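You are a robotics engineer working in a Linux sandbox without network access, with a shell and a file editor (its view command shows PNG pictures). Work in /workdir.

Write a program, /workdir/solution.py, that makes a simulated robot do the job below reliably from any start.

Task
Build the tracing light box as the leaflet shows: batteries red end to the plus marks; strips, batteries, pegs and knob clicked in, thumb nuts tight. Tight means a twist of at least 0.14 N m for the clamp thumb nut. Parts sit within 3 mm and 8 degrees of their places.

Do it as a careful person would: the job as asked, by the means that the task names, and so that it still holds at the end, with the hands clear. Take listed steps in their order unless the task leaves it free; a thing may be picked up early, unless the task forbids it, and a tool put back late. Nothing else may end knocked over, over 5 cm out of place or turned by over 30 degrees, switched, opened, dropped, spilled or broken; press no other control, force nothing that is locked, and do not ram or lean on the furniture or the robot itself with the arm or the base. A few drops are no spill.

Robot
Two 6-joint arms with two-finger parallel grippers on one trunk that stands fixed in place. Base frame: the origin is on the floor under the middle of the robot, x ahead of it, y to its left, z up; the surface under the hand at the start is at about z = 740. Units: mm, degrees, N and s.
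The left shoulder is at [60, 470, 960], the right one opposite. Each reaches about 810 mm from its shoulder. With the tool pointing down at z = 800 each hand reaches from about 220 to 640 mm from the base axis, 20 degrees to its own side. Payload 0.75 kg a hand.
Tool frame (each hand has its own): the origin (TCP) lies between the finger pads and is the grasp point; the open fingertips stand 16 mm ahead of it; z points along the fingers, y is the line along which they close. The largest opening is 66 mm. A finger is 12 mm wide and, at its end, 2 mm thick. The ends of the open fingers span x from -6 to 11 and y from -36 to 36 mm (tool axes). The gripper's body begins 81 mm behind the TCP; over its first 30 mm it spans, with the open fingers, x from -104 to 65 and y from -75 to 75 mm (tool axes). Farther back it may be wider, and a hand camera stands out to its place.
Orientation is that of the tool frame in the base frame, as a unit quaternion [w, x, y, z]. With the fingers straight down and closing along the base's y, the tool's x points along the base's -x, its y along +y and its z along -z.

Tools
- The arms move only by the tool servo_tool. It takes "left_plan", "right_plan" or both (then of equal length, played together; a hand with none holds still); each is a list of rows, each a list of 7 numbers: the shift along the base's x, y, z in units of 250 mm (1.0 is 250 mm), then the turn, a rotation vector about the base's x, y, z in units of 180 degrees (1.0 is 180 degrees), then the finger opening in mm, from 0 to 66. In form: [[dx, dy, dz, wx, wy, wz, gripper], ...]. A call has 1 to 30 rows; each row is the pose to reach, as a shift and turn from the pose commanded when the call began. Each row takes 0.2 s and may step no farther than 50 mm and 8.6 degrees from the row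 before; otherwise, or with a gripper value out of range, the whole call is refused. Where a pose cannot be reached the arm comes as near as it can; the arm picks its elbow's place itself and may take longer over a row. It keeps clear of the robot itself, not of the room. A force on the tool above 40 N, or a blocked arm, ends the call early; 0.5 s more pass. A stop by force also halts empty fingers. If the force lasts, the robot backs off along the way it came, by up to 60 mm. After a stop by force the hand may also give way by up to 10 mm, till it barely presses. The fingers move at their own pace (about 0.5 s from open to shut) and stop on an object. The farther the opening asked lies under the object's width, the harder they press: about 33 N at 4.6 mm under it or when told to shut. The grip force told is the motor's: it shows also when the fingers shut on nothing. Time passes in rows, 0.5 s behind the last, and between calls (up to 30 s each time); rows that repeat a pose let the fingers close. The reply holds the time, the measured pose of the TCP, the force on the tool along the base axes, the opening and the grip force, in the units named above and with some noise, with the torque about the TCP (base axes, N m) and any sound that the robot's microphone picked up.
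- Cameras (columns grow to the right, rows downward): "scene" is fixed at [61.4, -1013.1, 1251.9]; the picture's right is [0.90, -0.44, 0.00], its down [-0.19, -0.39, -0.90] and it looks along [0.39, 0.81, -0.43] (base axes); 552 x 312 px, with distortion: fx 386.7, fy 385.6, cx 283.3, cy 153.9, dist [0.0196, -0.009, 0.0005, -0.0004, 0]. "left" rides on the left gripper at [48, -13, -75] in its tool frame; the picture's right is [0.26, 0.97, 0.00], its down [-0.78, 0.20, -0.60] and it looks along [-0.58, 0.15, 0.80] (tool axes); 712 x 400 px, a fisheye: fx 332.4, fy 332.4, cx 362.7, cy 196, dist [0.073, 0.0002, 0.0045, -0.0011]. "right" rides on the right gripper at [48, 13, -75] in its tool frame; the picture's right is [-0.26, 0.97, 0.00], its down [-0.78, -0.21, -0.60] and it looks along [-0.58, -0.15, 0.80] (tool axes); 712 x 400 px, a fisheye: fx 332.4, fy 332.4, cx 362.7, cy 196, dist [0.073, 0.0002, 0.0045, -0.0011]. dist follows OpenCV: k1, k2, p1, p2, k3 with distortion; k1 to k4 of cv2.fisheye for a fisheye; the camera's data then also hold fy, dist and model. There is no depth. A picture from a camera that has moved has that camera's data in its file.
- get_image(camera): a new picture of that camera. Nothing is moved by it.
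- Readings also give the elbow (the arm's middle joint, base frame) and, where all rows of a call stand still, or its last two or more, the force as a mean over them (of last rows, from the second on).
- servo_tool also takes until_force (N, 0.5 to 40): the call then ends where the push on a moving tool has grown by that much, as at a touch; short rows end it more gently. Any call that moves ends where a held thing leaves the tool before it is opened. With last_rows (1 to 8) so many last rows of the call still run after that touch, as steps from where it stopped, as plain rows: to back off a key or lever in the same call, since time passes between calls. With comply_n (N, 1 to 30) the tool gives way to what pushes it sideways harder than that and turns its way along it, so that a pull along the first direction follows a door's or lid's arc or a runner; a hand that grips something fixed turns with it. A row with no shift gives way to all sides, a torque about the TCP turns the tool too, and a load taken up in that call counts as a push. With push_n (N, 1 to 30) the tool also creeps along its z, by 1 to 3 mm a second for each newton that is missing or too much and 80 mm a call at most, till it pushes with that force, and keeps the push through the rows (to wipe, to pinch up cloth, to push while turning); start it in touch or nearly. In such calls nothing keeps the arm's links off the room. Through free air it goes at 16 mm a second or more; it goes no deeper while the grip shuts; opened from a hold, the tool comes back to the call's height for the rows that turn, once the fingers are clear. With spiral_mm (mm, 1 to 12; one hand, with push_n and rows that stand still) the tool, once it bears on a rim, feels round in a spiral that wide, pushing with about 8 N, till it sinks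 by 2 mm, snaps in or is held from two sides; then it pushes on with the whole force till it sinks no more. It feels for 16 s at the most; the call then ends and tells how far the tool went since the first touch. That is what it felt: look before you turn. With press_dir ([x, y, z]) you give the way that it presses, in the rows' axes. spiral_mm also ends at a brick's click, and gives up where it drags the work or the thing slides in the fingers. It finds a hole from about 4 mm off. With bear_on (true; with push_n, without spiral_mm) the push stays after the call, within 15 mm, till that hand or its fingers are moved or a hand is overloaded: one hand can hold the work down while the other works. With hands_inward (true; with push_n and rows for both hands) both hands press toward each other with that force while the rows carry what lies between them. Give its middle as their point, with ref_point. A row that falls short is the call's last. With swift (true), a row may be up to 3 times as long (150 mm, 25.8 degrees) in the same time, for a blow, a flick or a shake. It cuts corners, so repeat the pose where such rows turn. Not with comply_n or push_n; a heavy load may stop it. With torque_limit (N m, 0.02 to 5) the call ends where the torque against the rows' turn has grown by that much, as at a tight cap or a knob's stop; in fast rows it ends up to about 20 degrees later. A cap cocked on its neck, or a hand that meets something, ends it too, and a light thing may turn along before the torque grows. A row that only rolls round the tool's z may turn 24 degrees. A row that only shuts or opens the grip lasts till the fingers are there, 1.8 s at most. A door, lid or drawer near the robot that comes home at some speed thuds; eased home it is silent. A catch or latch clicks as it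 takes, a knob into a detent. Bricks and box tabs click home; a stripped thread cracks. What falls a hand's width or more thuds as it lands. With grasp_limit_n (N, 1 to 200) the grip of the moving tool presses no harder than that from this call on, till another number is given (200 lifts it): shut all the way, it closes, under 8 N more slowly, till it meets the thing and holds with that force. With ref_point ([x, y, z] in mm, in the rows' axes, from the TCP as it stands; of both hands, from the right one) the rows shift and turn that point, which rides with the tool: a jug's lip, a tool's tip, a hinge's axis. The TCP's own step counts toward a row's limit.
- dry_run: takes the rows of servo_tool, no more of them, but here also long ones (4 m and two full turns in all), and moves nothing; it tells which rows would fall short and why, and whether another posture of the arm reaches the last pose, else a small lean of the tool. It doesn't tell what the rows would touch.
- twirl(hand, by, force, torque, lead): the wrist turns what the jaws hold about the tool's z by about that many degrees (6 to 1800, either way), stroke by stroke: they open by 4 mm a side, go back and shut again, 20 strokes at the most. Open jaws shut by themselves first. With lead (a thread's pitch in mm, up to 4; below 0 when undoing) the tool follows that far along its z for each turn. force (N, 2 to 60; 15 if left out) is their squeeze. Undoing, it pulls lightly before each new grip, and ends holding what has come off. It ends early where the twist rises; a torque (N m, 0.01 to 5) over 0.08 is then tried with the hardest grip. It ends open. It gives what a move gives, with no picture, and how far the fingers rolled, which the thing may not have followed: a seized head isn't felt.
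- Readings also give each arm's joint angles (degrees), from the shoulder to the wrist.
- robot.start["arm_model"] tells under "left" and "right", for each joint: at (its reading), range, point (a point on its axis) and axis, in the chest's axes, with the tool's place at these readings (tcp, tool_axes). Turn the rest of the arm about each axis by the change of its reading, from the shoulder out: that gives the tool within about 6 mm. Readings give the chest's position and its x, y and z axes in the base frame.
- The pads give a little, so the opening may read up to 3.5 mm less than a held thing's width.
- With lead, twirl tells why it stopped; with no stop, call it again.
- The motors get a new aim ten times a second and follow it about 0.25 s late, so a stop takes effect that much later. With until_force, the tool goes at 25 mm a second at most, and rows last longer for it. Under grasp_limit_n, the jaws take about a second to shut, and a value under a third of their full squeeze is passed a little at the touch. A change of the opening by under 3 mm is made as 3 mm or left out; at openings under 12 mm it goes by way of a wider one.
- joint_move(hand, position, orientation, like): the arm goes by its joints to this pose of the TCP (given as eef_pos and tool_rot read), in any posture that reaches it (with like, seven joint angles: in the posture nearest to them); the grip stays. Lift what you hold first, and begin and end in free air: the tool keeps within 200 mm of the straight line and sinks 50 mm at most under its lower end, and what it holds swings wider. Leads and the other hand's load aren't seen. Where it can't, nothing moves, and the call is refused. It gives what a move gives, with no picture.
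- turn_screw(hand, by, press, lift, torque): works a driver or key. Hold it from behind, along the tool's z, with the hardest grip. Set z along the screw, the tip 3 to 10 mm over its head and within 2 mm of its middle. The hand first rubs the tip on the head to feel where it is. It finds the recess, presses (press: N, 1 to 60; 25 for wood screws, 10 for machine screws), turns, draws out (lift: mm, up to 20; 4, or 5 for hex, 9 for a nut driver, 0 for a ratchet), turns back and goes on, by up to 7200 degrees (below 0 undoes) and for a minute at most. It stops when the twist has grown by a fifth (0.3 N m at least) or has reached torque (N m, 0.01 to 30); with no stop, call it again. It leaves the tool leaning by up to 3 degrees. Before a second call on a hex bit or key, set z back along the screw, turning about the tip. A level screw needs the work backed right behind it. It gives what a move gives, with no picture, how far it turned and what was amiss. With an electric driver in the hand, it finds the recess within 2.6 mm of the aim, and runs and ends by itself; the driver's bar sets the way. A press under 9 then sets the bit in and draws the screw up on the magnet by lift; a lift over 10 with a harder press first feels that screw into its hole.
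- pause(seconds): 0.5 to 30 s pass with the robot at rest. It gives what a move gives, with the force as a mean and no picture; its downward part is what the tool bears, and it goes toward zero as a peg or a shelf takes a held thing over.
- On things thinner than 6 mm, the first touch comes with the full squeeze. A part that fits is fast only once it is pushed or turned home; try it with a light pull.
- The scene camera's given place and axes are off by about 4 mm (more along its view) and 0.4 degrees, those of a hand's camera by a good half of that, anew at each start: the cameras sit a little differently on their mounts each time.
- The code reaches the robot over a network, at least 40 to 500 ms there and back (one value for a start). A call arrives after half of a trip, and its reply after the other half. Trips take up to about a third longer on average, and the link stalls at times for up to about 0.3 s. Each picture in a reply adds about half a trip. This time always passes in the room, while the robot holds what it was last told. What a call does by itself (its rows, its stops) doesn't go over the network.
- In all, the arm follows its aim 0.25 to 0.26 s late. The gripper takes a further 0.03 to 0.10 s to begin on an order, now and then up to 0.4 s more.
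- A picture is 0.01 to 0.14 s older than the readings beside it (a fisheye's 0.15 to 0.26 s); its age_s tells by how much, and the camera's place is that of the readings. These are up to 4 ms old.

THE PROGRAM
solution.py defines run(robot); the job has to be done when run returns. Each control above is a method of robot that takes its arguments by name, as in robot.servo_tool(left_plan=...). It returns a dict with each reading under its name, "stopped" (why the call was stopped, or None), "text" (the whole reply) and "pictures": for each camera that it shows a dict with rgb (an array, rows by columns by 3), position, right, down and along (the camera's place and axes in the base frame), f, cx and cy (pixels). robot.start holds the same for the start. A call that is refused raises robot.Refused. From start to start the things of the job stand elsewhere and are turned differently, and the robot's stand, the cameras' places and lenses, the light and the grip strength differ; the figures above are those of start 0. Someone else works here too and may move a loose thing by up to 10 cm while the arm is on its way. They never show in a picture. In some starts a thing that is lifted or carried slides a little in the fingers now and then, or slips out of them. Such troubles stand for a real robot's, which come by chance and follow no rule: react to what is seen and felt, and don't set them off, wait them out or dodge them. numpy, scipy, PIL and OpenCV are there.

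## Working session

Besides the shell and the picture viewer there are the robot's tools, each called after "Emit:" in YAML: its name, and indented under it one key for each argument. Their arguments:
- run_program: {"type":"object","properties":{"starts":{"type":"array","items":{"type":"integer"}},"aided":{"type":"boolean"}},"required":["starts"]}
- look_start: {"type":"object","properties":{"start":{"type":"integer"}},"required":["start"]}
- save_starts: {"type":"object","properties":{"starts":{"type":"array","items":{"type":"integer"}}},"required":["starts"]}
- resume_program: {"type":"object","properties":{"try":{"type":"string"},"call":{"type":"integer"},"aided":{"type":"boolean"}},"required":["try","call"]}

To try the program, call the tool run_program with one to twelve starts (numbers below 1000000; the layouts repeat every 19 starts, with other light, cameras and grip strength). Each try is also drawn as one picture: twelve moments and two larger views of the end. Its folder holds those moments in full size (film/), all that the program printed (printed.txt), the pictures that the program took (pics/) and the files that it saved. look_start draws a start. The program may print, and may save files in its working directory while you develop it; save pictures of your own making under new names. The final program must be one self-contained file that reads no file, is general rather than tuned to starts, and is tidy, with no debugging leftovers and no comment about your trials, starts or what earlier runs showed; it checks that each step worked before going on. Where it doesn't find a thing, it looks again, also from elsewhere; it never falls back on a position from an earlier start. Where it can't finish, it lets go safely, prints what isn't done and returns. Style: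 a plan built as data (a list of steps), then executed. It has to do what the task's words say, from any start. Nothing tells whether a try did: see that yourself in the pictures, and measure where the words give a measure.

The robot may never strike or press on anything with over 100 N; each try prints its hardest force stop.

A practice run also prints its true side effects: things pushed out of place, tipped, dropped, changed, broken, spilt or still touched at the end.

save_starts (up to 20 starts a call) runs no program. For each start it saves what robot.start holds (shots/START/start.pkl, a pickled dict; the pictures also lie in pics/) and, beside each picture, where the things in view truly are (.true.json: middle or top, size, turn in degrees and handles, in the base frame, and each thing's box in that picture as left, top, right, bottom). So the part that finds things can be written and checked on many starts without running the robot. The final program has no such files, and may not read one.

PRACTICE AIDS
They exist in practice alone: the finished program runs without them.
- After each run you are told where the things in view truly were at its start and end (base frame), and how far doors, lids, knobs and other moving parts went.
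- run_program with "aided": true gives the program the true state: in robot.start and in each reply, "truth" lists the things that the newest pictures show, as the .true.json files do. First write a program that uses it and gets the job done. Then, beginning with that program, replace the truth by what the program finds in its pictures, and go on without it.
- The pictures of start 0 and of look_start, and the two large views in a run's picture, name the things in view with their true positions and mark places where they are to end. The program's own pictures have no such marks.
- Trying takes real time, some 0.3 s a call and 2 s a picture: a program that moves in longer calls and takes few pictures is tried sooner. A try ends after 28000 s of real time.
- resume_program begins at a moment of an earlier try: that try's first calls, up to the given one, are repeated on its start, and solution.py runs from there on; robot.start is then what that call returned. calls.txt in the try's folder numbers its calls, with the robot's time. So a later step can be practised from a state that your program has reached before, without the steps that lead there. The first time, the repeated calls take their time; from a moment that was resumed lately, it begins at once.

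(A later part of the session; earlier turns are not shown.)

```bash
cd /workdir && cat src/m_seat.py src/n_nuts.py src/p_plan.py
```

```text
# ----------------------------------------------------------------------------------------------
# Building parts in
# ----------------------------------------------------------------------------------------------

@dataclass
class Seat:
    """Heights of a part above its place."""
    entry: float      # where it first meets its guides
    guided: float     # where they surely hold it
    rest: float       # where it stays until it is pressed home
    clicks: bool = False


SEATS = {"battery": Seat(14.6, 6.5, 3.4, True), "strip": Seat(8.3, 4.0, 1.2, True), "panel": Seat(17.9, 9.0, 0),
         "scale bar": Seat(13.9, 7.0, 0), "peg bar": Seat(13.9, 7.0, 0), "nut": Seat(6.0, 8.0, 4.0),
         "round peg": Seat(6.7, 5.0, 2.5, True), "flat peg": Seat(6.7, 5.0, 2.5, True), "knob": Seat(10.0, 6.0, 1.2, True)}


def astray(kind, T, place):
    """How far a part is beside its place, how far its highest point is above where it belongs, and its turn."""
    step = gap(place, nearest_twin(kind, T, place))
    if kind.round:
        step[3:] -= place[:3, 2] * (step[3:] @ place[:3, 2])
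    offsets = np.cross(np.radians(step[3:]), kind.shape.skin @ place[:3, :3].T)
    turn = norm(step[3:]) if kind.shape.size < 20 else np.degrees(np.linalg.norm(offsets, axis=1).max() / kind.shape.size)
    return norm(step[:2]), step[2] + offsets[:, 2].max(), turn


def in_guides(thing, T, place, slack=0.5):
    beside, above, turn = astray(thing.kind, T, place)
    return (beside < (1.6 if thing.name == "nut" else 2.5) and above < SEATS[thing.name].guided + slack
            and turn < (10 if thing.shape.size < 20 else 6.5))


class Fitter(Hands):

    def feel_in(self, arm, place):
        """Lowers the held part into its guides; where it meets them, it is rocked under a light push."""
        thing, seat, tool = arm.held, SEATS[arm.held.name], place @ inv(arm.hold)
        if hand_room(Scene(self.surroundings(thing)), shifted(tool, seat.rest * Z), arm.opening, 4) < -2.5:
            raise Trouble(f"the {thing.name} has slid too far in the fingers")
        if norm(arm.miss(tool)[:2]) > 5:
            arm.glide(shifted(tool, (seat.entry + 12) * Z), 6)
        arm.glide(shifted(tool, (seat.entry + 2.5) * Z), 6)
        before, height = np.inf, seat.entry + 2
        while before - height > 2.8 and height > seat.rest + 1.2:
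            arm.glide(shifted(tool, max(height - 5, seat.rest - 2.5) * Z), 3)
            before, height = height, -arm.miss(tool)[2]
            trace("feel", arm, tool, 0)
        correction, forces = np.zeros(3), list(np.array([1, 1.3, 1.6]) * np.clip(50 / thing.shape.size, 1.5, 3.0))
        while forces and not (arm.clicked or height < seat.rest + 1.2 and thing.name != "nut"):
            arm.rock(shifted(tool, height * Z + correction), 3.0, 24, forces[0], place[:3, 3])
            correction, before, height = correction + 0.7 * arm.miss(tool) * (1, 1, 0), height, -arm.miss(tool)[2]
            trace("feel", arm, tool, forces[0])
            if before - height < 1.5:
                forces = forces[1:] if height > min(seat.guided - 1.2, seat.entry - 0.3) else []

    def push(self, arm, tool, point, forces, radius, lowest):
        """Presses down harder and harder until a click is heard, or the hand is that far above the tool pose."""
        for force in forces:
            height = -arm.miss(tool)[2]
            if arm.clicked or height < lowest or not arm.rock(shifted(tool, height * Z), radius, 12, force, point):
                break
            trace("push", arm, tool, force)
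        self.calibration.board_moved(0.5, 0.1)

    def insert(self, move):
        """Brings the held part into its guides, and pushes it home as far as the grip allows."""
        arm, place, width = move.arm, move.end, move.width
        thing, seat = arm.held, SEATS[arm.held.name]
        self.reach_for(arm, shifted(place, (seat.entry + 7 + thing.shape.size / 12) * Z) @ inv(arm.hold))
        for _ in range(5):
            if arm.opening < width - 5:
                raise Trouble(f"the {thing.name} has turned over in the fingers")
            self.refit_held(arm)
            arm.clicked = False
            self.feel_in(arm, place)
            self.calibration.board_moved(0.3, 0.05)
            felt = self.refit_held(arm)
            if seat.clicks and in_guides(thing, felt, place, 2.8):
                self.push(arm, place @ inv(arm.hold), place[:3, 3], (8, 13, 19), 1.2, -0.8)
                if not (arm.clicked or in_guides(thing, felt, place)):
                    felt = self.refit_held(arm)
            thing.clicked = seat.clicks and arm.clicked
            if thing.clicked or in_guides(thing, felt, place):
                return
            trace("astray", astray(thing.kind, felt, place))
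            arm.glide(shifted(arm.tool, max(seat.entry + 7 - gap(place, felt)[2], 5) * Z), 5)
        raise Trouble(f"the {thing.name} does not go into its place")

    def sits(self, thing, place, pictures):
        """Whether the pictures show a part in its guides."""
        views = [(picture, [(BOARD, HERE)] + self.bodies(thing)) for picture in pictures]
        rest, lean = 0 if thing.clicked else SEATS[thing.name].rest, min(60 / thing.shape.size, 3)
        home = fit_body(views, thing.shape, shifted(place, rest * Z), lying_spread(1.2, 2, lean, lean), (14, 6, 3), None, 40)
        other = fit_body(views, thing.shape, thing.pose, lying_spread(1.2, 2, 4, 4), (14, 6, 3), None, 40)
        fit = other if other.match > home.match + 0.05 else home
        thing.pose, thing.worth = fit.pose, worth_of(thing.kind, fit, views)
        trace("inspect", thing, pictures[-1], astray(thing.kind, fit.pose, place), fit.match)
        return thing.worth > 0.6 and in_guides(thing, fit.pose, place)

    def inspect(self, thing, place, arm):
        """Makes sure that a part that has been let go sits in its guides; in doubt it looks from other sides too."""
        pictures = []
        for side_view in [None] + SIDE_VIEWS[:2]:
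            joints = self.viewpoint(arm, place[:3, 3], 130 + thing.shape.size / 2, *side_view) if side_view else None
            if joints is not None:
                self.travel(arm, joints, OPEN)
            pictures.append(self.look(arm))
            thing.clicked |= SEATS[thing.name].clicks and arm.clicked
            if self.sits(thing, place, pictures) or thing.clicked:
                return
        raise Trouble(f"the {thing.name} does not sit in its place")

    def press_home(self, thing, place):
        """Presses on a part with the shut fingers until it clicks."""
        point = np.r_[place[:2, 3], apply(place, thing.shape.skin)[:, 2].max() + SEATS[thing.name].rest]
        arm, tool = best_tool(self.arms.values(), finger_tools(point), 0, self.surroundings(thing), 14 * Z)
        self.make_way(arm)
        self.reach_for(arm, shifted(tool, 14 * Z), 0)
        self.look(arm)
        arm.clicked = False
        for _ in range(4):
            arm.glide(shifted(tool, 5 * Z), 5)
            arm.glide(shifted(tool, -1.5 * Z), 3)
            if norm(arm.miss(tool)[:2]) < 1.4:
                break
        self.push(arm, tool, point, (9, 15, 21, 27, 33), 1.5, -SEATS[thing.name].rest - 2.5)
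        self.let_go(arm, 0)
        self.inspect(thing, place, arm)

    def set_in(self, thing, place):
        """Brings a part to its place."""
        if not (thing.clicked or in_guides(thing, thing.pose, place) and thing.balks % 2 == 0):
            move = self.fetch(thing, place)
            self.insert(move)
            self.let_go(move.arm, move.jaws[1])
            self.inspect(thing, place, move.arm)

    def click_in(self, thing, place):
        self.set_in(thing, place)
        for _ in range(3):
            if not thing.clicked:
                self.press_home(thing, place)
        if not thing.clicked:
            thing.balks += 1
            raise Trouble(f"the {thing.name} does not click in")
# ----------------------------------------------------------------------------------------------
# Turning the thumb nuts, and sliding the board
# ----------------------------------------------------------------------------------------------

PITCH, NUT_JAWS, TIGHT = 1.0, 33.0, 0.2
HANDY_DISTANCE = 465.0


def nut_tool(centre, tilt, azimuth):
    """The tool pose that has the fingertips on the knurled rim of an upright nut."""
    axes = rot(Z, azimuth) @ rot(Y, -tilt) @ DOWN
    return pose(centre + (4.8 * np.sin(np.radians(abs(tilt))) - 2.0) * Z - axes @ TIP, axes)


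def widest_stroke(arms, centre, others):
    """The arm, the tool's tilt and the first and last azimuth of the longest clockwise turn about a nut."""
    scene, best = Scene(others), (0, None)
    for arm, tilt in itertools.product(arms, np.arange(0, 51, 5)):
        azimuths = np.arange(-240, 241, 6)
        tools = np.array([nut_tool(centre, tilt, azimuth) for azimuth in azimuths])
        joints, leeway = arm.leeway(tools)
        fine = (leeway > 9) & (np.abs(np.diff(joints, axis=0, prepend=joints[:1])).max(1) < 20)
        if fine.sum() * 6 - tilt > best[0]:
            fine[fine] = [hand_room(scene, tool, NUT_JAWS, 3) > 0.6 for tool in tools[fine]]
            runs, count = ndimage.label(fine)
            for run in (azimuths[runs == k + 1] for k in range(count)):
                cut = max(np.ptp(run) - 240, 0) / 2
                best = max(best, (np.ptp(run) - 2 * cut - tilt, (arm, tilt, run[-1] - cut, run[0] + cut)), key=lambda entry: entry[0])
    if best[1] is None:
        raise Trouble("there is no room to turn the nut")
    return best[1]


class Builder(Fitter):

    def start_thread(self, arm, centre):
        """Gives the held nut its first turn, bearing down on it lightly."""
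        tool, scene, path = shifted(arm.tool, -2.5 * Z), Scene(self.surroundings(arm.held)), []
        for turn in np.arange(0, -181, -7):
            joints = arm.solve(swung(tool, centre, turn), 2)
            above = arm.solve(shifted(swung(tool, centre, turn), 18 * Z), 2)
            if joints is None or above is None or hand_room(scene, swung(arm.tool, centre, turn), NUT_JAWS, 3) < 0:
                break
            path.append(joints)
        trace("first turn", 7 * len(path))
        if path:
            arm.follow(path)

    def stroke(self, arm, centre, tilt, first, last):
        """Grips the nut, turns it, opens and goes back; tells whether it was too tight for that."""
        count = int((first - last) / 16) + 2
        shares = np.r_[0, (eased(count) + np.arange(1, count + 1) / count) / 2]
        path = arm.leeway(np.array([nut_tool(centre, tilt, first + (last - first) * u) for u in shares]))[0]
        there, back = arm.leading(path[1:], path[0])[0], arm.leading(path[-2::-1], path[-1])[0]
        jaws = [0] * (count + 2) + [NUT_JAWS] * (count + 2)
        if arm.send([arm.command] + there + [there[-1]] * 2 + back + [back[-1]], jaws, swift=True, torque_limit=TIGHT):
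            return False
        too_tight = arm.resisted
        arm.set_jaws(NUT_JAWS)
        arm.follow(path[np.abs(path - arm.joints).sum(1).argmin()::-1].repeat(2, axis=0))
        return too_tight

    def nut_height(self, arm, thing, place):
        """How far above its place the arm's camera sees a nut."""
        self.calibration.board_moved(0.7, 0.15)
        picture = self.look(arm)
        views = [(picture, [(BOARD, HERE)] + self.bodies(thing))]
        fit = fit_body(views, thing.shape, shifted(place, (thing.pose - place)[2, 3] * Z), lying_spread(0.3, 2, 0.5, 0.1), (14, 6, 3))
        thing.pose, thing.worth = fit.pose, worth_of(thing.kind, fit, views)
        trace("nut", thing, picture, fit.match)
        if thing.worth < 0.5:
            raise Trouble("the nut has come off its stud")
        return fit.pose[2, 3] - place[2, 3]

    def tighten(self, thing, place):
        """Turns a nut down its stud until it sits on the bar and resists."""
        centre, height = place[:3, 3], gap(place, thing.pose)[2]
        arm, tilt, first, last = widest_stroke(self.arms.values(), centre + 0.5 * Z, self.surroundings(thing))
        trace("strokes", arm.side, tilt, first, last)
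        self.make_way(arm)
        self.reach_for(arm, shifted(nut_tool(centre + height * Z, tilt, first), 18 * Z), NUT_JAWS)
        height = entered = self.nut_height(arm, thing, place)
        arm.glide(nut_tool(centre + height * Z, tilt, first), 6)
        turn, resisted, seated = (first - last) / 360, 0, 0.0
        for count in itertools.count(1):
            held_back = self.stroke(arm, centre + max(height, 0.3) * Z, tilt, first, last)
            height = max(height - PITCH * turn, 0)
            thing.pose = shifted(place, height * Z)
            if held_back or count % 3 == 0 or 0 < height < 1:
                height = self.nut_height(arm, thing, place)
            trace("stroke", arm, held_back)
            if height < 1.0:
                resisted, seated = resisted + held_back, seated + turn
            if resisted == 2 or seated > 4:
                return self.let_go(arm, NUT_JAWS)
            if count * turn > 13 or count * turn > 3 and height > max(entered - 1, 4):
                thing.balks += height > 4
                raise Trouble("the nut does not go down its stud")

    def screw_on(self, thing, place):
        if not in_guides(thing, thing.pose, place) or thing.balks % 2 and gap(place, thing.pose)[2] > 4:
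            move = self.fetch(thing, place)
            self.insert(move)
            self.start_thread(move.arm, place[:3, 3])
            self.let_go(move.arm, move.jaws[1])
            self.inspect(thing, place, move.arm)
        self.tighten(thing, place)

    def slide_board(self, distance):
        """Slides the board by its rack until the box stands this far ahead of the robot."""
        before = self.calibration.base_pose()
        shift = before[:3, 0] * (distance - inv(before)[0, 3]) * (1, 1, 0)
        ys, turns = np.arange(-66, 67, 6), [rot(Z, yaw) @ rot(Y, tilt) @ DOWN for yaw in (90, -90) for tilt in np.arange(-40, 41, 5)]
        tools = np.array([pose((RACK_X, y, 1.6 + 4.8 * abs(axes[2, 0])) - axes @ TIP, axes) for y in ys for axes in turns])
        arm, tool = best_tool(self.arms.values(), tools, 32, self.surroundings(), shift, np.repeat(np.abs(ys + 40) / 25, len(turns)))
        self.make_way(arm)
        self.reach_for(arm, shifted(tool, 22 * Z), 32)
        self.look(arm)
        arm.glide(tool, 6)
        arm.set_jaws(0)
        start, end, force = arm.tool, shifted(tool, shift), 14.0
        for _ in range(24):
            left = arm.miss(end) * (1, 1, 0)
            if left @ unit(shift) < 8 or not 15 < arm.opening < 23:
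                break
            way = unit(left + 20 * unit(shift))
            aim = shifted(end, 10 * way - left)
            joints = arm.leeway(aim)[0]
            arm.send([arm.leading([joints], arm.joints)[0][0] + arm.bend(joints, force * way + 6 * Z, apply(aim, TIP))] * 4)
            force = np.clip(force + 0.5 * (6 - (left - arm.miss(end)) @ way), 4, 30)
            trace("slide", arm, end, force)
        arm.relax()
        self.calibration.state[36:38] -= (apply(arm.tool, TIP) - apply(start, TIP))[:2]
        self.calibration.board_moved(7, 2)
        self.let_go(arm, 32)
        for point in ((-110, -90, 0), (-60, 40, 0)):
            joints = self.viewpoint(arm, np.array(point, float), 230)
            if joints is not None:
                self.travel(arm, joints)
                self.look(arm)
        left_behind = self.calibration.base_pose() @ inv(before)
        self.leaflet = left_behind @ self.leaflet
        for thing in list(self.things):
            levels = level(apply(thing.pose, thing.shape.skin))
            if levels.max() < 0 and thing.pose[0, 3] > MAT_X[0]:
                thing.pose = left_behind @ thing.pose
            elif levels.min() < 0 and thing.shape.size < 60 and not (thing.pose[0, 3] < RACK_X and level(thing.pose[:3, 3]) == 0):
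                self.things.remove(thing)
        trace("board", inv(self.calibration.base_pose())[:3, 3], heading(inv(self.calibration.base_pose())[:, 0]))
        if abs(inv(self.calibration.base_pose())[0, 3] - distance) > 18:
            raise Trouble("the board has not slid far enough")

    def complete_stock(self, pictures):
        for round_trip in (SURVEY, SECOND_SURVEY):
            self.things = [thing for thing in self.things if thing.worth > SURE]
            if self.missing():
                pictures = pictures + self.survey(round_trip)
                self.take_stock(pictures)
        trace("stock", self)

    def get_bearings(self):
        for arm in self.arms.values():
            arm.anchor()
        pictures = self.find_board() + self.survey(SURVEY)
        self.home = inv(self.calibration.base_pose())[0, 3]
        leaflet = find_leaflet(pictures)
        self.leaflet = self.leaflet if leaflet is None else leaflet
        self.take_stock(pictures)
        trace("stock", self)

    def draw_board_near(self):
        for thing in list(self.things):
            if thing.pose[0, 3] < MAT_X[0] - 3 and MAT_Y[0] - 30 < thing.pose[1, 3] < MAT_Y[1] + 30 and thing.worth > 0.9:
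                self.move_aside(thing)
        self.slide_board(HANDY_DISTANCE)
        self.complete_stock([])

    def push_board_back(self):
        self.slide_board(self.home)

    def clear_hands(self):
        for arm in self.arms.values():
            self.park(arm)
# ----------------------------------------------------------------------------------------------
# The plan
# ----------------------------------------------------------------------------------------------

@dataclass
class Step:
    title: str
    action: callable
    part: str = None
    place: np.ndarray = None


PLAN = [
    Step("find the box and the parts", Builder.get_bearings),
    Step("draw the board within easy reach", Builder.draw_board_near),
    *[Step(f"click in battery {k + 1}", Builder.click_in, "battery", pose((x, HOLDERS_Y, 20.4), ROLLED))
      for k, x in enumerate(HOLDERS_X[::-1])],
    *[Step(f"click in LED strip {k + 1}", Builder.click_in, "strip", pose((0, y, 16.6))) for k, y in enumerate((0, 29, -29, 58, -58))],
    Step("lay on the diffuser panel", Builder.set_in, "panel", pose((0, 0, 31.6))),
    Step("put the scale bar on the near studs", Builder.set_in, "scale bar", pose((-70, 0, 37.5))),
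    Step("put the peg bar on the far studs", Builder.set_in, "peg bar", pose((70, 0, 37.5))),
    *[Step(f"screw on thumb nut {k + 1}", Builder.screw_on, "nut", pose((x, y, 47.6))) for k, (x, y) in enumerate(STUDS)],
    Step("click in the round peg", Builder.click_in, "round peg", pose((70, 0, 47.3))),
    *[Step(f"click in flat peg {k + 1}", Builder.click_in, "flat peg", pose((70, y, 47.3))) for k, y in enumerate((40, -40))],
    Step("click on the knob", Builder.click_in, "knob", pose((SHAFT_X, HOLDERS_Y, 24))),
    Step("push the board back", Builder.push_board_back),
    Step("take the hands away", Builder.clear_hands),
]
TRIES = 7


def carry_out(builder, step):
    """Does one step, beginning anew after a trouble; gives the last trouble if it could not be done."""
    trouble = builder.begun = None
    for arm in builder.arms.values():
        arm.shunned = {}
    for _ in range(TRIES):
        try:
            if trouble:
                builder.recover(builder.begun)
            if step.part is None:
                step.action(builder)
                return None
            thing, builder.last_move = builder.choose(step.part, step.place), None
            step.action(builder, thing, step.place)
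            thing.pose, thing.built_in = step.place, True
            builder.renew_landmark()
            return None
        except (Trouble, builder.robot.Refused) as error:
            trace("TROUBLE", error)
            trouble = error
            if builder.last_move:
                shun(builder.last_move.arm, step.part, builder.last_move.grip)
    return trouble


def run(robot):
    builder = Builder(robot)
    for k, step in enumerate(PLAN):
        trouble = carry_out(builder, step)
        if trouble:
            for last in PLAN[-2:]:
                carry_out(builder, last)
            print(f"Stopped, as {trouble}. Not done: " + "; ".join(left.title for left in PLAN[k:-2] or [step]))
            return
    print("The light box is built.")
```

```bash
cd /workdir && cat src/j_plan.py
```

```text
# ----------------------------------------------------------------------------------------------
# Choosing how to hold a part
# ----------------------------------------------------------------------------------------------

DEPTHS = {7.0: 0.0, 5.5: 0.0, 4.0: 0.15, 2.5: 0.6, 1.0: 1.2, -0.5: 1.9, -2.0: 2.8}   # fingertips beyond the middle: cost
PLAYS = {6.5: 0.0, 3.5: 0.5}                                                            # room for each finger: cost
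SHALLOW = (4, 6)                                                                        # which depths allow a steep tilt
TWISTS = [[(0, -15, 15, -30, 30), (-45, 45)], [(0, -12, 12), (-25, 25, -40, 40)]]       # for short and for long parts
HOVER = 32.0


@cache
def grips(name):
    """All the ways of holding a kind of part: the tool's poses in its frame, the widths and the costs."""
    kind, found = KINDS[name], []
    for line, width, middle, cost in kind.pinches:
        for sign, turn in itertools.product((1,) if kind.round and line is X else BOTH,
                                            (0,) if kind.round and line is Z else np.arange(0, 360, 5)):
            z = rot(line, turn) @ np.roll(line, 1)
            axes = frame(z, np.cross(sign * line, z))
            found += [(pose(middle - axes @ (TIP - depth * Z), axes), width, cost + extra) for depth, extra in DEPTHS.items()]
    tools, widths, costs = (np.array(column) for column in zip(*found))
    cameras = tools @ pose(CAMERA_PLACE, frame(CAMERA_VIEW, Y))
    seen = (kind.shape.skin[::3] - cameras[:, None, :3, 3]) @ cameras[:, :3, :3]
    unseen = (np.abs(seen[..., 0]) > 1.6 * seen[..., 2]) | (np.abs(seen[..., 1]) > 0.68 * seen[..., 2])
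    return tools, widths, costs + 3 * unseen.mean(1)


def shun(arm, name, grip):
    """Makes a grip that has failed, and those much like it, dearer."""
    tools = grips(name)[0]
    like = (np.einsum("gij,ij->g", tools[:, :3, :3], grip[:3, :3]) > 2.97) & (np.linalg.norm(tools[:, :3, 3] - grip[:3, 3], axis=1) < 8)
    arm.shunned[name] = arm.shunned.get(name, 0) + 0.7 * like


def twins(kind, T):
    return T @ np.array([pose(axes=axes) for axes in kind.twins])


def tilt_of(tools):
    return np.degrees(np.arccos(np.clip(-tools[..., 2, 2], -1, 1)))


def floor_room(tools, widths):
    """Roughly how far the hand stays above the bare mat and table."""
    tips = tools[..., :3, :3] @ TIP + tools[..., :3, 3]
    lowest_tip = tips[..., 2] - 4.8 * np.abs(tools[..., 2, 0]) - (widths / 2 + 2) * np.abs(tools[..., 2, 1])
    lowest_body = (tools[..., 2, :3] @ BODY_CORNERS.T).min(-1) + tools[..., 2, 3] - BODY_MARGIN
    return np.minimum(lowest_tip - level(tips), lowest_body - TABLE_LEVEL)


def ease(arm, tools, widths, spare=5):
    """How awkward these tool poses are for an arm; infinite where it cannot take them or the table is in the way."""
    cost = np.full(tools.shape[:-2], np.inf)
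    near = tools[..., 2, 2] < -0.5
    tools = tools[near]
    joints, leeway = arm.leeway(tools)
    awkward = ((tilt_of(tools) / 38) ** 2 + (joints[:, 5] / 150) ** 2 + (joints[:, 3] / 100) ** 2
               + 2.5 * ramp(leeway, 22, 5) ** 2 + 0.6 * ramp(joints[:, 4], 35, 10)
               + 1.5 * ramp(-tools[:, 2, :3] @ CAMERA_VIEW, 0.55, 0.1) ** 2)
    cost[near] = np.where((leeway > spare) & (floor_room(tools, np.broadcast_to(widths, near.shape)[near]) > 0.4), awkward, np.inf)
    return cost


def cramped(room):
    return 0.16 * np.maximum(3.0 - room, 0) ** 2


def way_out(tool):
    """The steepest way up in which the open fingers slide off what lies between them."""
    return unit(Z - tool[2, 1] * tool[:3, 1])


def upper_finger(tool):
    """The way to the higher of the two fingers; it shrinks to nothing where they are level."""
    return tool[:3, 1] * np.clip(tool[2, 1] / 0.3, -1, 1)


def best_tool(arms, tools, opening, others, onward, extra=0.0):
    """Of some tool poses, the easiest that has room and from which the arm can go on by a shift: arm and pose."""
    arms, scene, best = list(arms), Scene(others), (np.inf, None, None)
    costs = np.array([np.maximum(ease(arm, tools, opening), ease(arm, shifted(tools, onward), opening, 2)) + extra for arm in arms])
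    for a, k in zip(*np.unravel_index(np.argsort(costs, axis=None)[:600], costs.shape)):
        if costs[a, k] >= best[0]:
            break
        room = hand_room(scene, tools[k], opening, 4)
        if room > 0.6 and costs[a, k] + cramped(room) < best[0]:
            best = costs[a, k] + cramped(room), arms[a], tools[k]
    if best[1] is None:
        raise Trouble("there is no room for the fingers")
    return best[1:]


class Site:
    """The choices of an arm for one part at some poses: costs by pose and grip, made truer on demand."""

    def __init__(self, arm, name, poses, others, chosen=slice(None), leaning=False, twists=(0,)):
        self.lying, self.twist = np.repeat(poses, len(twists), axis=0), np.tile(np.abs(twists), len(poses))
        poses = np.array([moved(T, np.r_[0, 0, 0, 0, 0, twist]) for T in poses for twist in twists]) if any(twists) else poses
        self.arm, self.shape, self.poses, self.others = arm, KINDS[name].shape, poses, others
        self.grips, self.widths, self.own_cost = (column[chosen] for column in grips(name))
        self.own_cost = self.own_cost + arm.shunned.get(name, np.zeros(len(grips(name)[0])))[chosen]
        self.leaning = np.broadcast_to(leaning, len(poses))
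        self.cost = np.full((len(poses), len(self.grips)), np.inf)
        downward = np.array(np.nonzero(poses[:, 2, :3] @ self.grips[:, :3, 2].T < -0.5))
        for m, g in np.array_split(downward, downward.size // 20000 + 1, axis=1):
            self.cost[m, g] = ease(arm, poses[m] @ self.grips[g], self.widths[g]) + self.twist[m] / 6
        self.jaws, self.scenes, self.around = np.zeros(self.cost.shape), {}, Scene(others)

    def also(self, motion):
        """Strikes out the choices at which the arm could not go on with this motion of the part."""
        m, g = np.nonzero(np.isfinite(self.cost))
        stuck = self.arm.leeway(motion @ self.poses[m] @ self.grips[g])[1] < 4
        self.cost[m[stuck], g[stuck]] = np.inf
        return self

    def sift(self):
        """Strikes out at once the choices at which the ends of the fingers would meet something."""
        m, g = np.nonzero(np.isfinite(self.cost))
        if len(m):
            half = (self.widths[g] / 2 + min(PLAYS) + 0.15 * self.twist[m])[:, None, None] * Y
            ends, tools = finger_rings([0, 9, 27]).reshape(-1, 3) + half, self.poses[m] @ self.grips[g]
            points = np.concatenate([ends, ends * (1, -1, 1)], 1) @ tools[:, :3, :3].transpose(0, 2, 1) + tools[:, None, :3, 3]
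            blocked = self.around.distance(points.reshape(-1, 3), 1).reshape(len(m), -1).min(1) < 0.4
            self.cost[m[blocked], g[blocked]] = np.inf
        return self

    def check(self, m, g):
        """Looks for room for the hand at one choice; tells whether that had been done before."""
        if self.jaws[m, g]:
            return True
        if m not in self.scenes:
            self.scenes[m] = Scene(self.others + ([] if self.leaning[m] else [(self.shape, self.lying[m])]))
        scene, tool, best = self.scenes[m], self.poses[m] @ self.grips[g], (np.inf, OPEN)
        if hand_room(self.around, tool, self.widths[g], 4) < 0.4:
            self.cost[m, g] = np.inf
            return False
        for play, extra in [(min(PLAYS), 0.0)] if self.leaning[m] else PLAYS.items():
            jaws = self.widths[g] + 2 * play + 0.3 * self.twist[m]
            opened = shifted(tool, play * upper_finger(tool)) if self.leaning[m] else tool
            room = hand_room(scene, opened, jaws, 4)
            if room > 0.4 and hand_room(scene, shifted(opened, 12 * way_out(tool)), jaws, 4) > 0.4:
                best = min(best, (extra + cramped(room), jaws))
            if best[0] < 0.5:
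                break
        self.cost[m, g] += best[0]
        self.jaws[m, g] = best[1]
        return False

    def varied(self, count):
        """The best grips that have room here, no two of them much alike, with their costs."""
        found, left = [], np.zeros(len(self.widths))
        for _ in range(900):
            total = self.own_cost + self.cost.min(0) + left
            g = total.argmin()
            if np.isinf(total[g]) or len(found) == count:
                break
            if self.check(self.cost[:, g].argmin(), g):
                found.append((g, total[g]))
                same = np.einsum("gij,ij->g", self.grips[:, :3, :3], self.grips[g, :3, :3]) > 2.985
                left[same & (np.linalg.norm(self.grips[:, :3, 3] - self.grips[g, :3, 3], axis=1) < 12)] = np.inf
        return np.array([g for g, _ in found], int), np.array([cost for _, cost in found])


@dataclass
class Move:
    """One arm takes a part with one grip and brings it to a pose."""
    cost: float
    arm: Arm
    grip: np.ndarray     # the tool in the part's frame
    width: float
    start: np.ndarray
    end: np.ndarray
    jaws: tuple          # the openings at the start and at the end
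    choice: int          # which of the poses offered the end is
    leaning: bool        # whether the part is still to fall from there
    lying: np.ndarray = None     # how the part will lie, if it is only laid down
    onward: float = 0.0          # and the cost of going on from there


def cheapest(start, end):
    """The best move from one site to another, or None."""
    for _ in range(500):
        total = start.own_cost + start.cost.min(0) + end.cost.min(0)
        g = total.argmin()
        if np.isinf(total[g]):
            break
        m, n = start.cost[:, g].argmin(), end.cost[:, g].argmin()
        if start.check(m, g) and end.check(n, g):
            return Move(total[g], start.arm, start.grips[g], start.widths[g], start.poses[m], end.poses[n],
                        (start.jaws[m, g], end.jaws[n, g]), n, end.leaning[n])
    return None


def goal(arm, name, target, others):
    """The site of a part's place."""
    site = Site(arm, name, twins(KINDS[name], target), others).also(pose(25 * Z))
    if name == "nut":
        site.also(target @ pose(axes=rot(Z, -45)) @ inv(target))
    site.cost *= 1.4
    return site.sift()


def direct_move(goals, name, lying, others):
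    """The best way of taking a part straight to one of the sites of its place, or None."""
    moves = [cheapest(Site(end.arm, name, twins(KINDS[name], lying), others).sift(), end) for end in goals]
    return min(filter(None, moves), key=lambda move: move.cost, default=None)


@cache
def leans(name, rest):
    """The turns from a way of lying out of which a part falls back into it, each with a cost."""
    kind, found = KINDS[name], [(np.eye(3), 0.0)]
    axes = kind.rests[rest][0]
    for line in (X, -X, Y, -Y):
        heights = np.array([set_down(kind, X, rot(line, a) @ axes)[2, 3] for a in range(60)])
        tipping = int(np.argmax(np.diff(heights[::2], append=-1) < 0)) * 2
        if heights.max() - heights[0] > 1 and heights[tipping] - heights[0] < 6:
            angles = {min(tipping - margin, most) for margin, most in ((4, 40), (8, 35), (12, 30), (22, 18))}
            found += [(rot(line, a), 0.3 + a / 60 + 6 / (tipping - a)) for a in angles if a > 8]
    return found


def free_spots(others):
    """Places on the mat with room about them, spread all over it."""
    places = np.array([(x, y, 3.0) for x in np.arange(MAT_X[0] + 25, MAT_X[1] - 20, 8) for y in np.arange(MAT_Y[0] + 25, MAT_Y[1] - 20, 8)])
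    room = Scene(others).distance(places, 45)
    found = []
    while room.max() > 16:
        found.append(places[room.argmax()])
        room[np.linalg.norm(places - found[-1], axis=1) < 45] = 0
    return found


def resting_places(arms, thing, goals, others):
    """Ways of laying a part on the mat: which rest, the pose, its cost, and the cost of going on, at worst and at best."""
    kind, standing = thing.kind, [(FITTINGS, HERE)] + [body for body in others if body[0] not in (BOARD, TABLE)]
    scene, found = Scene(standing), []
    for spot, (rest, (axes, period)) in itertools.product(free_spots(standing), enumerate(kind.rests)):
        for turn in np.arange(0, max(period, 1), 20):
            T = set_down(kind, spot, rot(Z, turn) @ axes)
            outline = apply(T, kind.shape.skin[::3])
            room = scene.distance(outline, 30).min() if kind.shape.size > 20 else scene.distance(T[None, :3, 3], 45)[0] - kind.shape.size
            if room > 7 and (level(outline + 0.2 * (outline - spot)) == 0).all():
                found.append((rest, T, 1.5 * ramp(room, 20, 7) if goals else 15 * ramp(room, 28, 7)))
    rests, poses, own_cost = (np.array(column) for column in zip(*found))
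    for T in thing.laid + [thing.pose]:
        alike = np.einsum("nij,tij->nt", poses[:, :3, :3], twins(kind, T)[:, :3, :3]).max(1) > 2.7
        own_cost += 3 * alike * (np.linalg.norm(poses[:, :3, 3] - T[:3, 3], axis=1) < 30)
    middle = np.mean([apply(arm.calibration.base_pose(), shoulder(arm.side)) for arm in arms], axis=0) + 280 * X
    worst = 25 + 12 * (poses[:, 2, 2] < -0.7) + 6 * (rests > 0) + np.linalg.norm((poses[:, :3, 3] - middle)[:, :2], axis=1) / 40
    best = worst.copy()
    for site, rest in itertools.product(map(copy, goals), set(rests)):
        own, tools = rests == rest, twins(kind, set_down(kind, X, kind.rests[rest][0]))[:, None] @ site.grips
        lying_cost = np.where(floor_room(tools, site.widths + 8) > 0.4, (tilt_of(tools) / 38) ** 2, np.inf)
        site.cost, site.jaws = site.cost + lying_cost.min(0), site.jaws.copy()
        for g, cost in zip(*site.varied(8)):
            for twin in twins(kind, HERE)[np.isfinite(lying_cost[:, g])]:
                there = ease(site.arm, poses[own] @ (twin @ site.grips[g]), site.widths[g] + 8, 9)
                best[own] = np.minimum(best[own], there + cost - lying_cost[:, g].min())
    return rests, poses, own_cost, worst, best


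def laying_sites(arm, thing, others, twists, rests, lying, costs):
    """An arm's sites for taking a part and for laying it down, and which resting place each choice leads to."""
    kind, start = thing.kind, twins(thing.kind, thing.pose)
    chosen = Site(arm, thing.name, start, others, twists=twists).sift().varied(22)[0]
    if not len(chosen):
        return None
    chosen = np.union1d(chosen, (chosen - chosen % len(DEPTHS))[:, None] + SHALLOW)
    far = np.linalg.norm(lying[:, :3, 3] - apply(arm.calibration.base_pose(), shoulder(arm.side)), axis=1)
    order, offers = (costs + np.maximum(far - 560, 0) / 25).argsort(), []
    for k in np.concatenate([order[rests[order] == rest][:50] for rest in set(rests)]):
        axes = kind.rests[rests[k]][0]
        for lean, cost in leans(thing.name, rests[k]):
            T = set_down(kind, lying[k, :3, 3], lying[k, :3, :3] @ axes.T @ lean @ axes)
            offers += [(k, twin, cost) for twin in twins(kind, T)[::3 if kind.round else 1]]
    which, poses, leaning = (np.array(column) for column in zip(*offers))
    end = Site(arm, thing.name, poses, others, chosen, leaning > 0)
    end.cost += (leaning + costs[which])[:, None]
    return Site(arm, thing.name, start, others, chosen, twists=twists).sift(), end, which


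def detour(arms, thing, goals, others):
    """The best move that lays a part down where it can be taken better (without goals: out of the way), or None."""
    rests, lying, own_cost, worst, onward = resting_places(arms, thing, goals, others)
    for twists in TWISTS[thing.shape.size > 30]:
        sites = list(filter(None, (laying_sites(arm, thing, others, twists, rests, lying, own_cost + onward) for arm in arms)))
        for checks in range(25, -1, -1):
            moves = [(move, which[move.choice]) for start, end, which in sites if (move := cheapest(start, end))]
            if not moves:
                break
            move, k = min(moves, key=lambda entry: entry[0].cost)
            direct = direct_move(goals, thing.name, lying[k], others) if onward[k] < worst[k] else None
            dearer = (direct.cost if direct else worst[k]) - onward[k]
            if dearer < 1 or not checks:
                return replace(move, lying=lying[k], onward=own_cost[k] + onward[k] + dearer, cost=move.cost + dearer)
            onward[k] += dearer
            for _, end, which in sites:
                end.cost[which == k] += dearer
    return None


def next_move(arms, thing, target, others, choosy):
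    """Straight to the place, or by a detour where that cannot be or (if choosy) is clearly the harder way."""
    goals = [goal(arm, thing.name, target, others) for arm in arms]
    direct = direct_move(goals, thing.name, thing.pose, others)
    if direct and (direct.cost < 5.5 or not choosy):
        return direct
    around = detour(arms, thing, goals, others)
    if direct and around and direct.cost < 1.5 + around.onward + 0.3 * (around.cost - around.onward):
        return direct
    return around or direct
```

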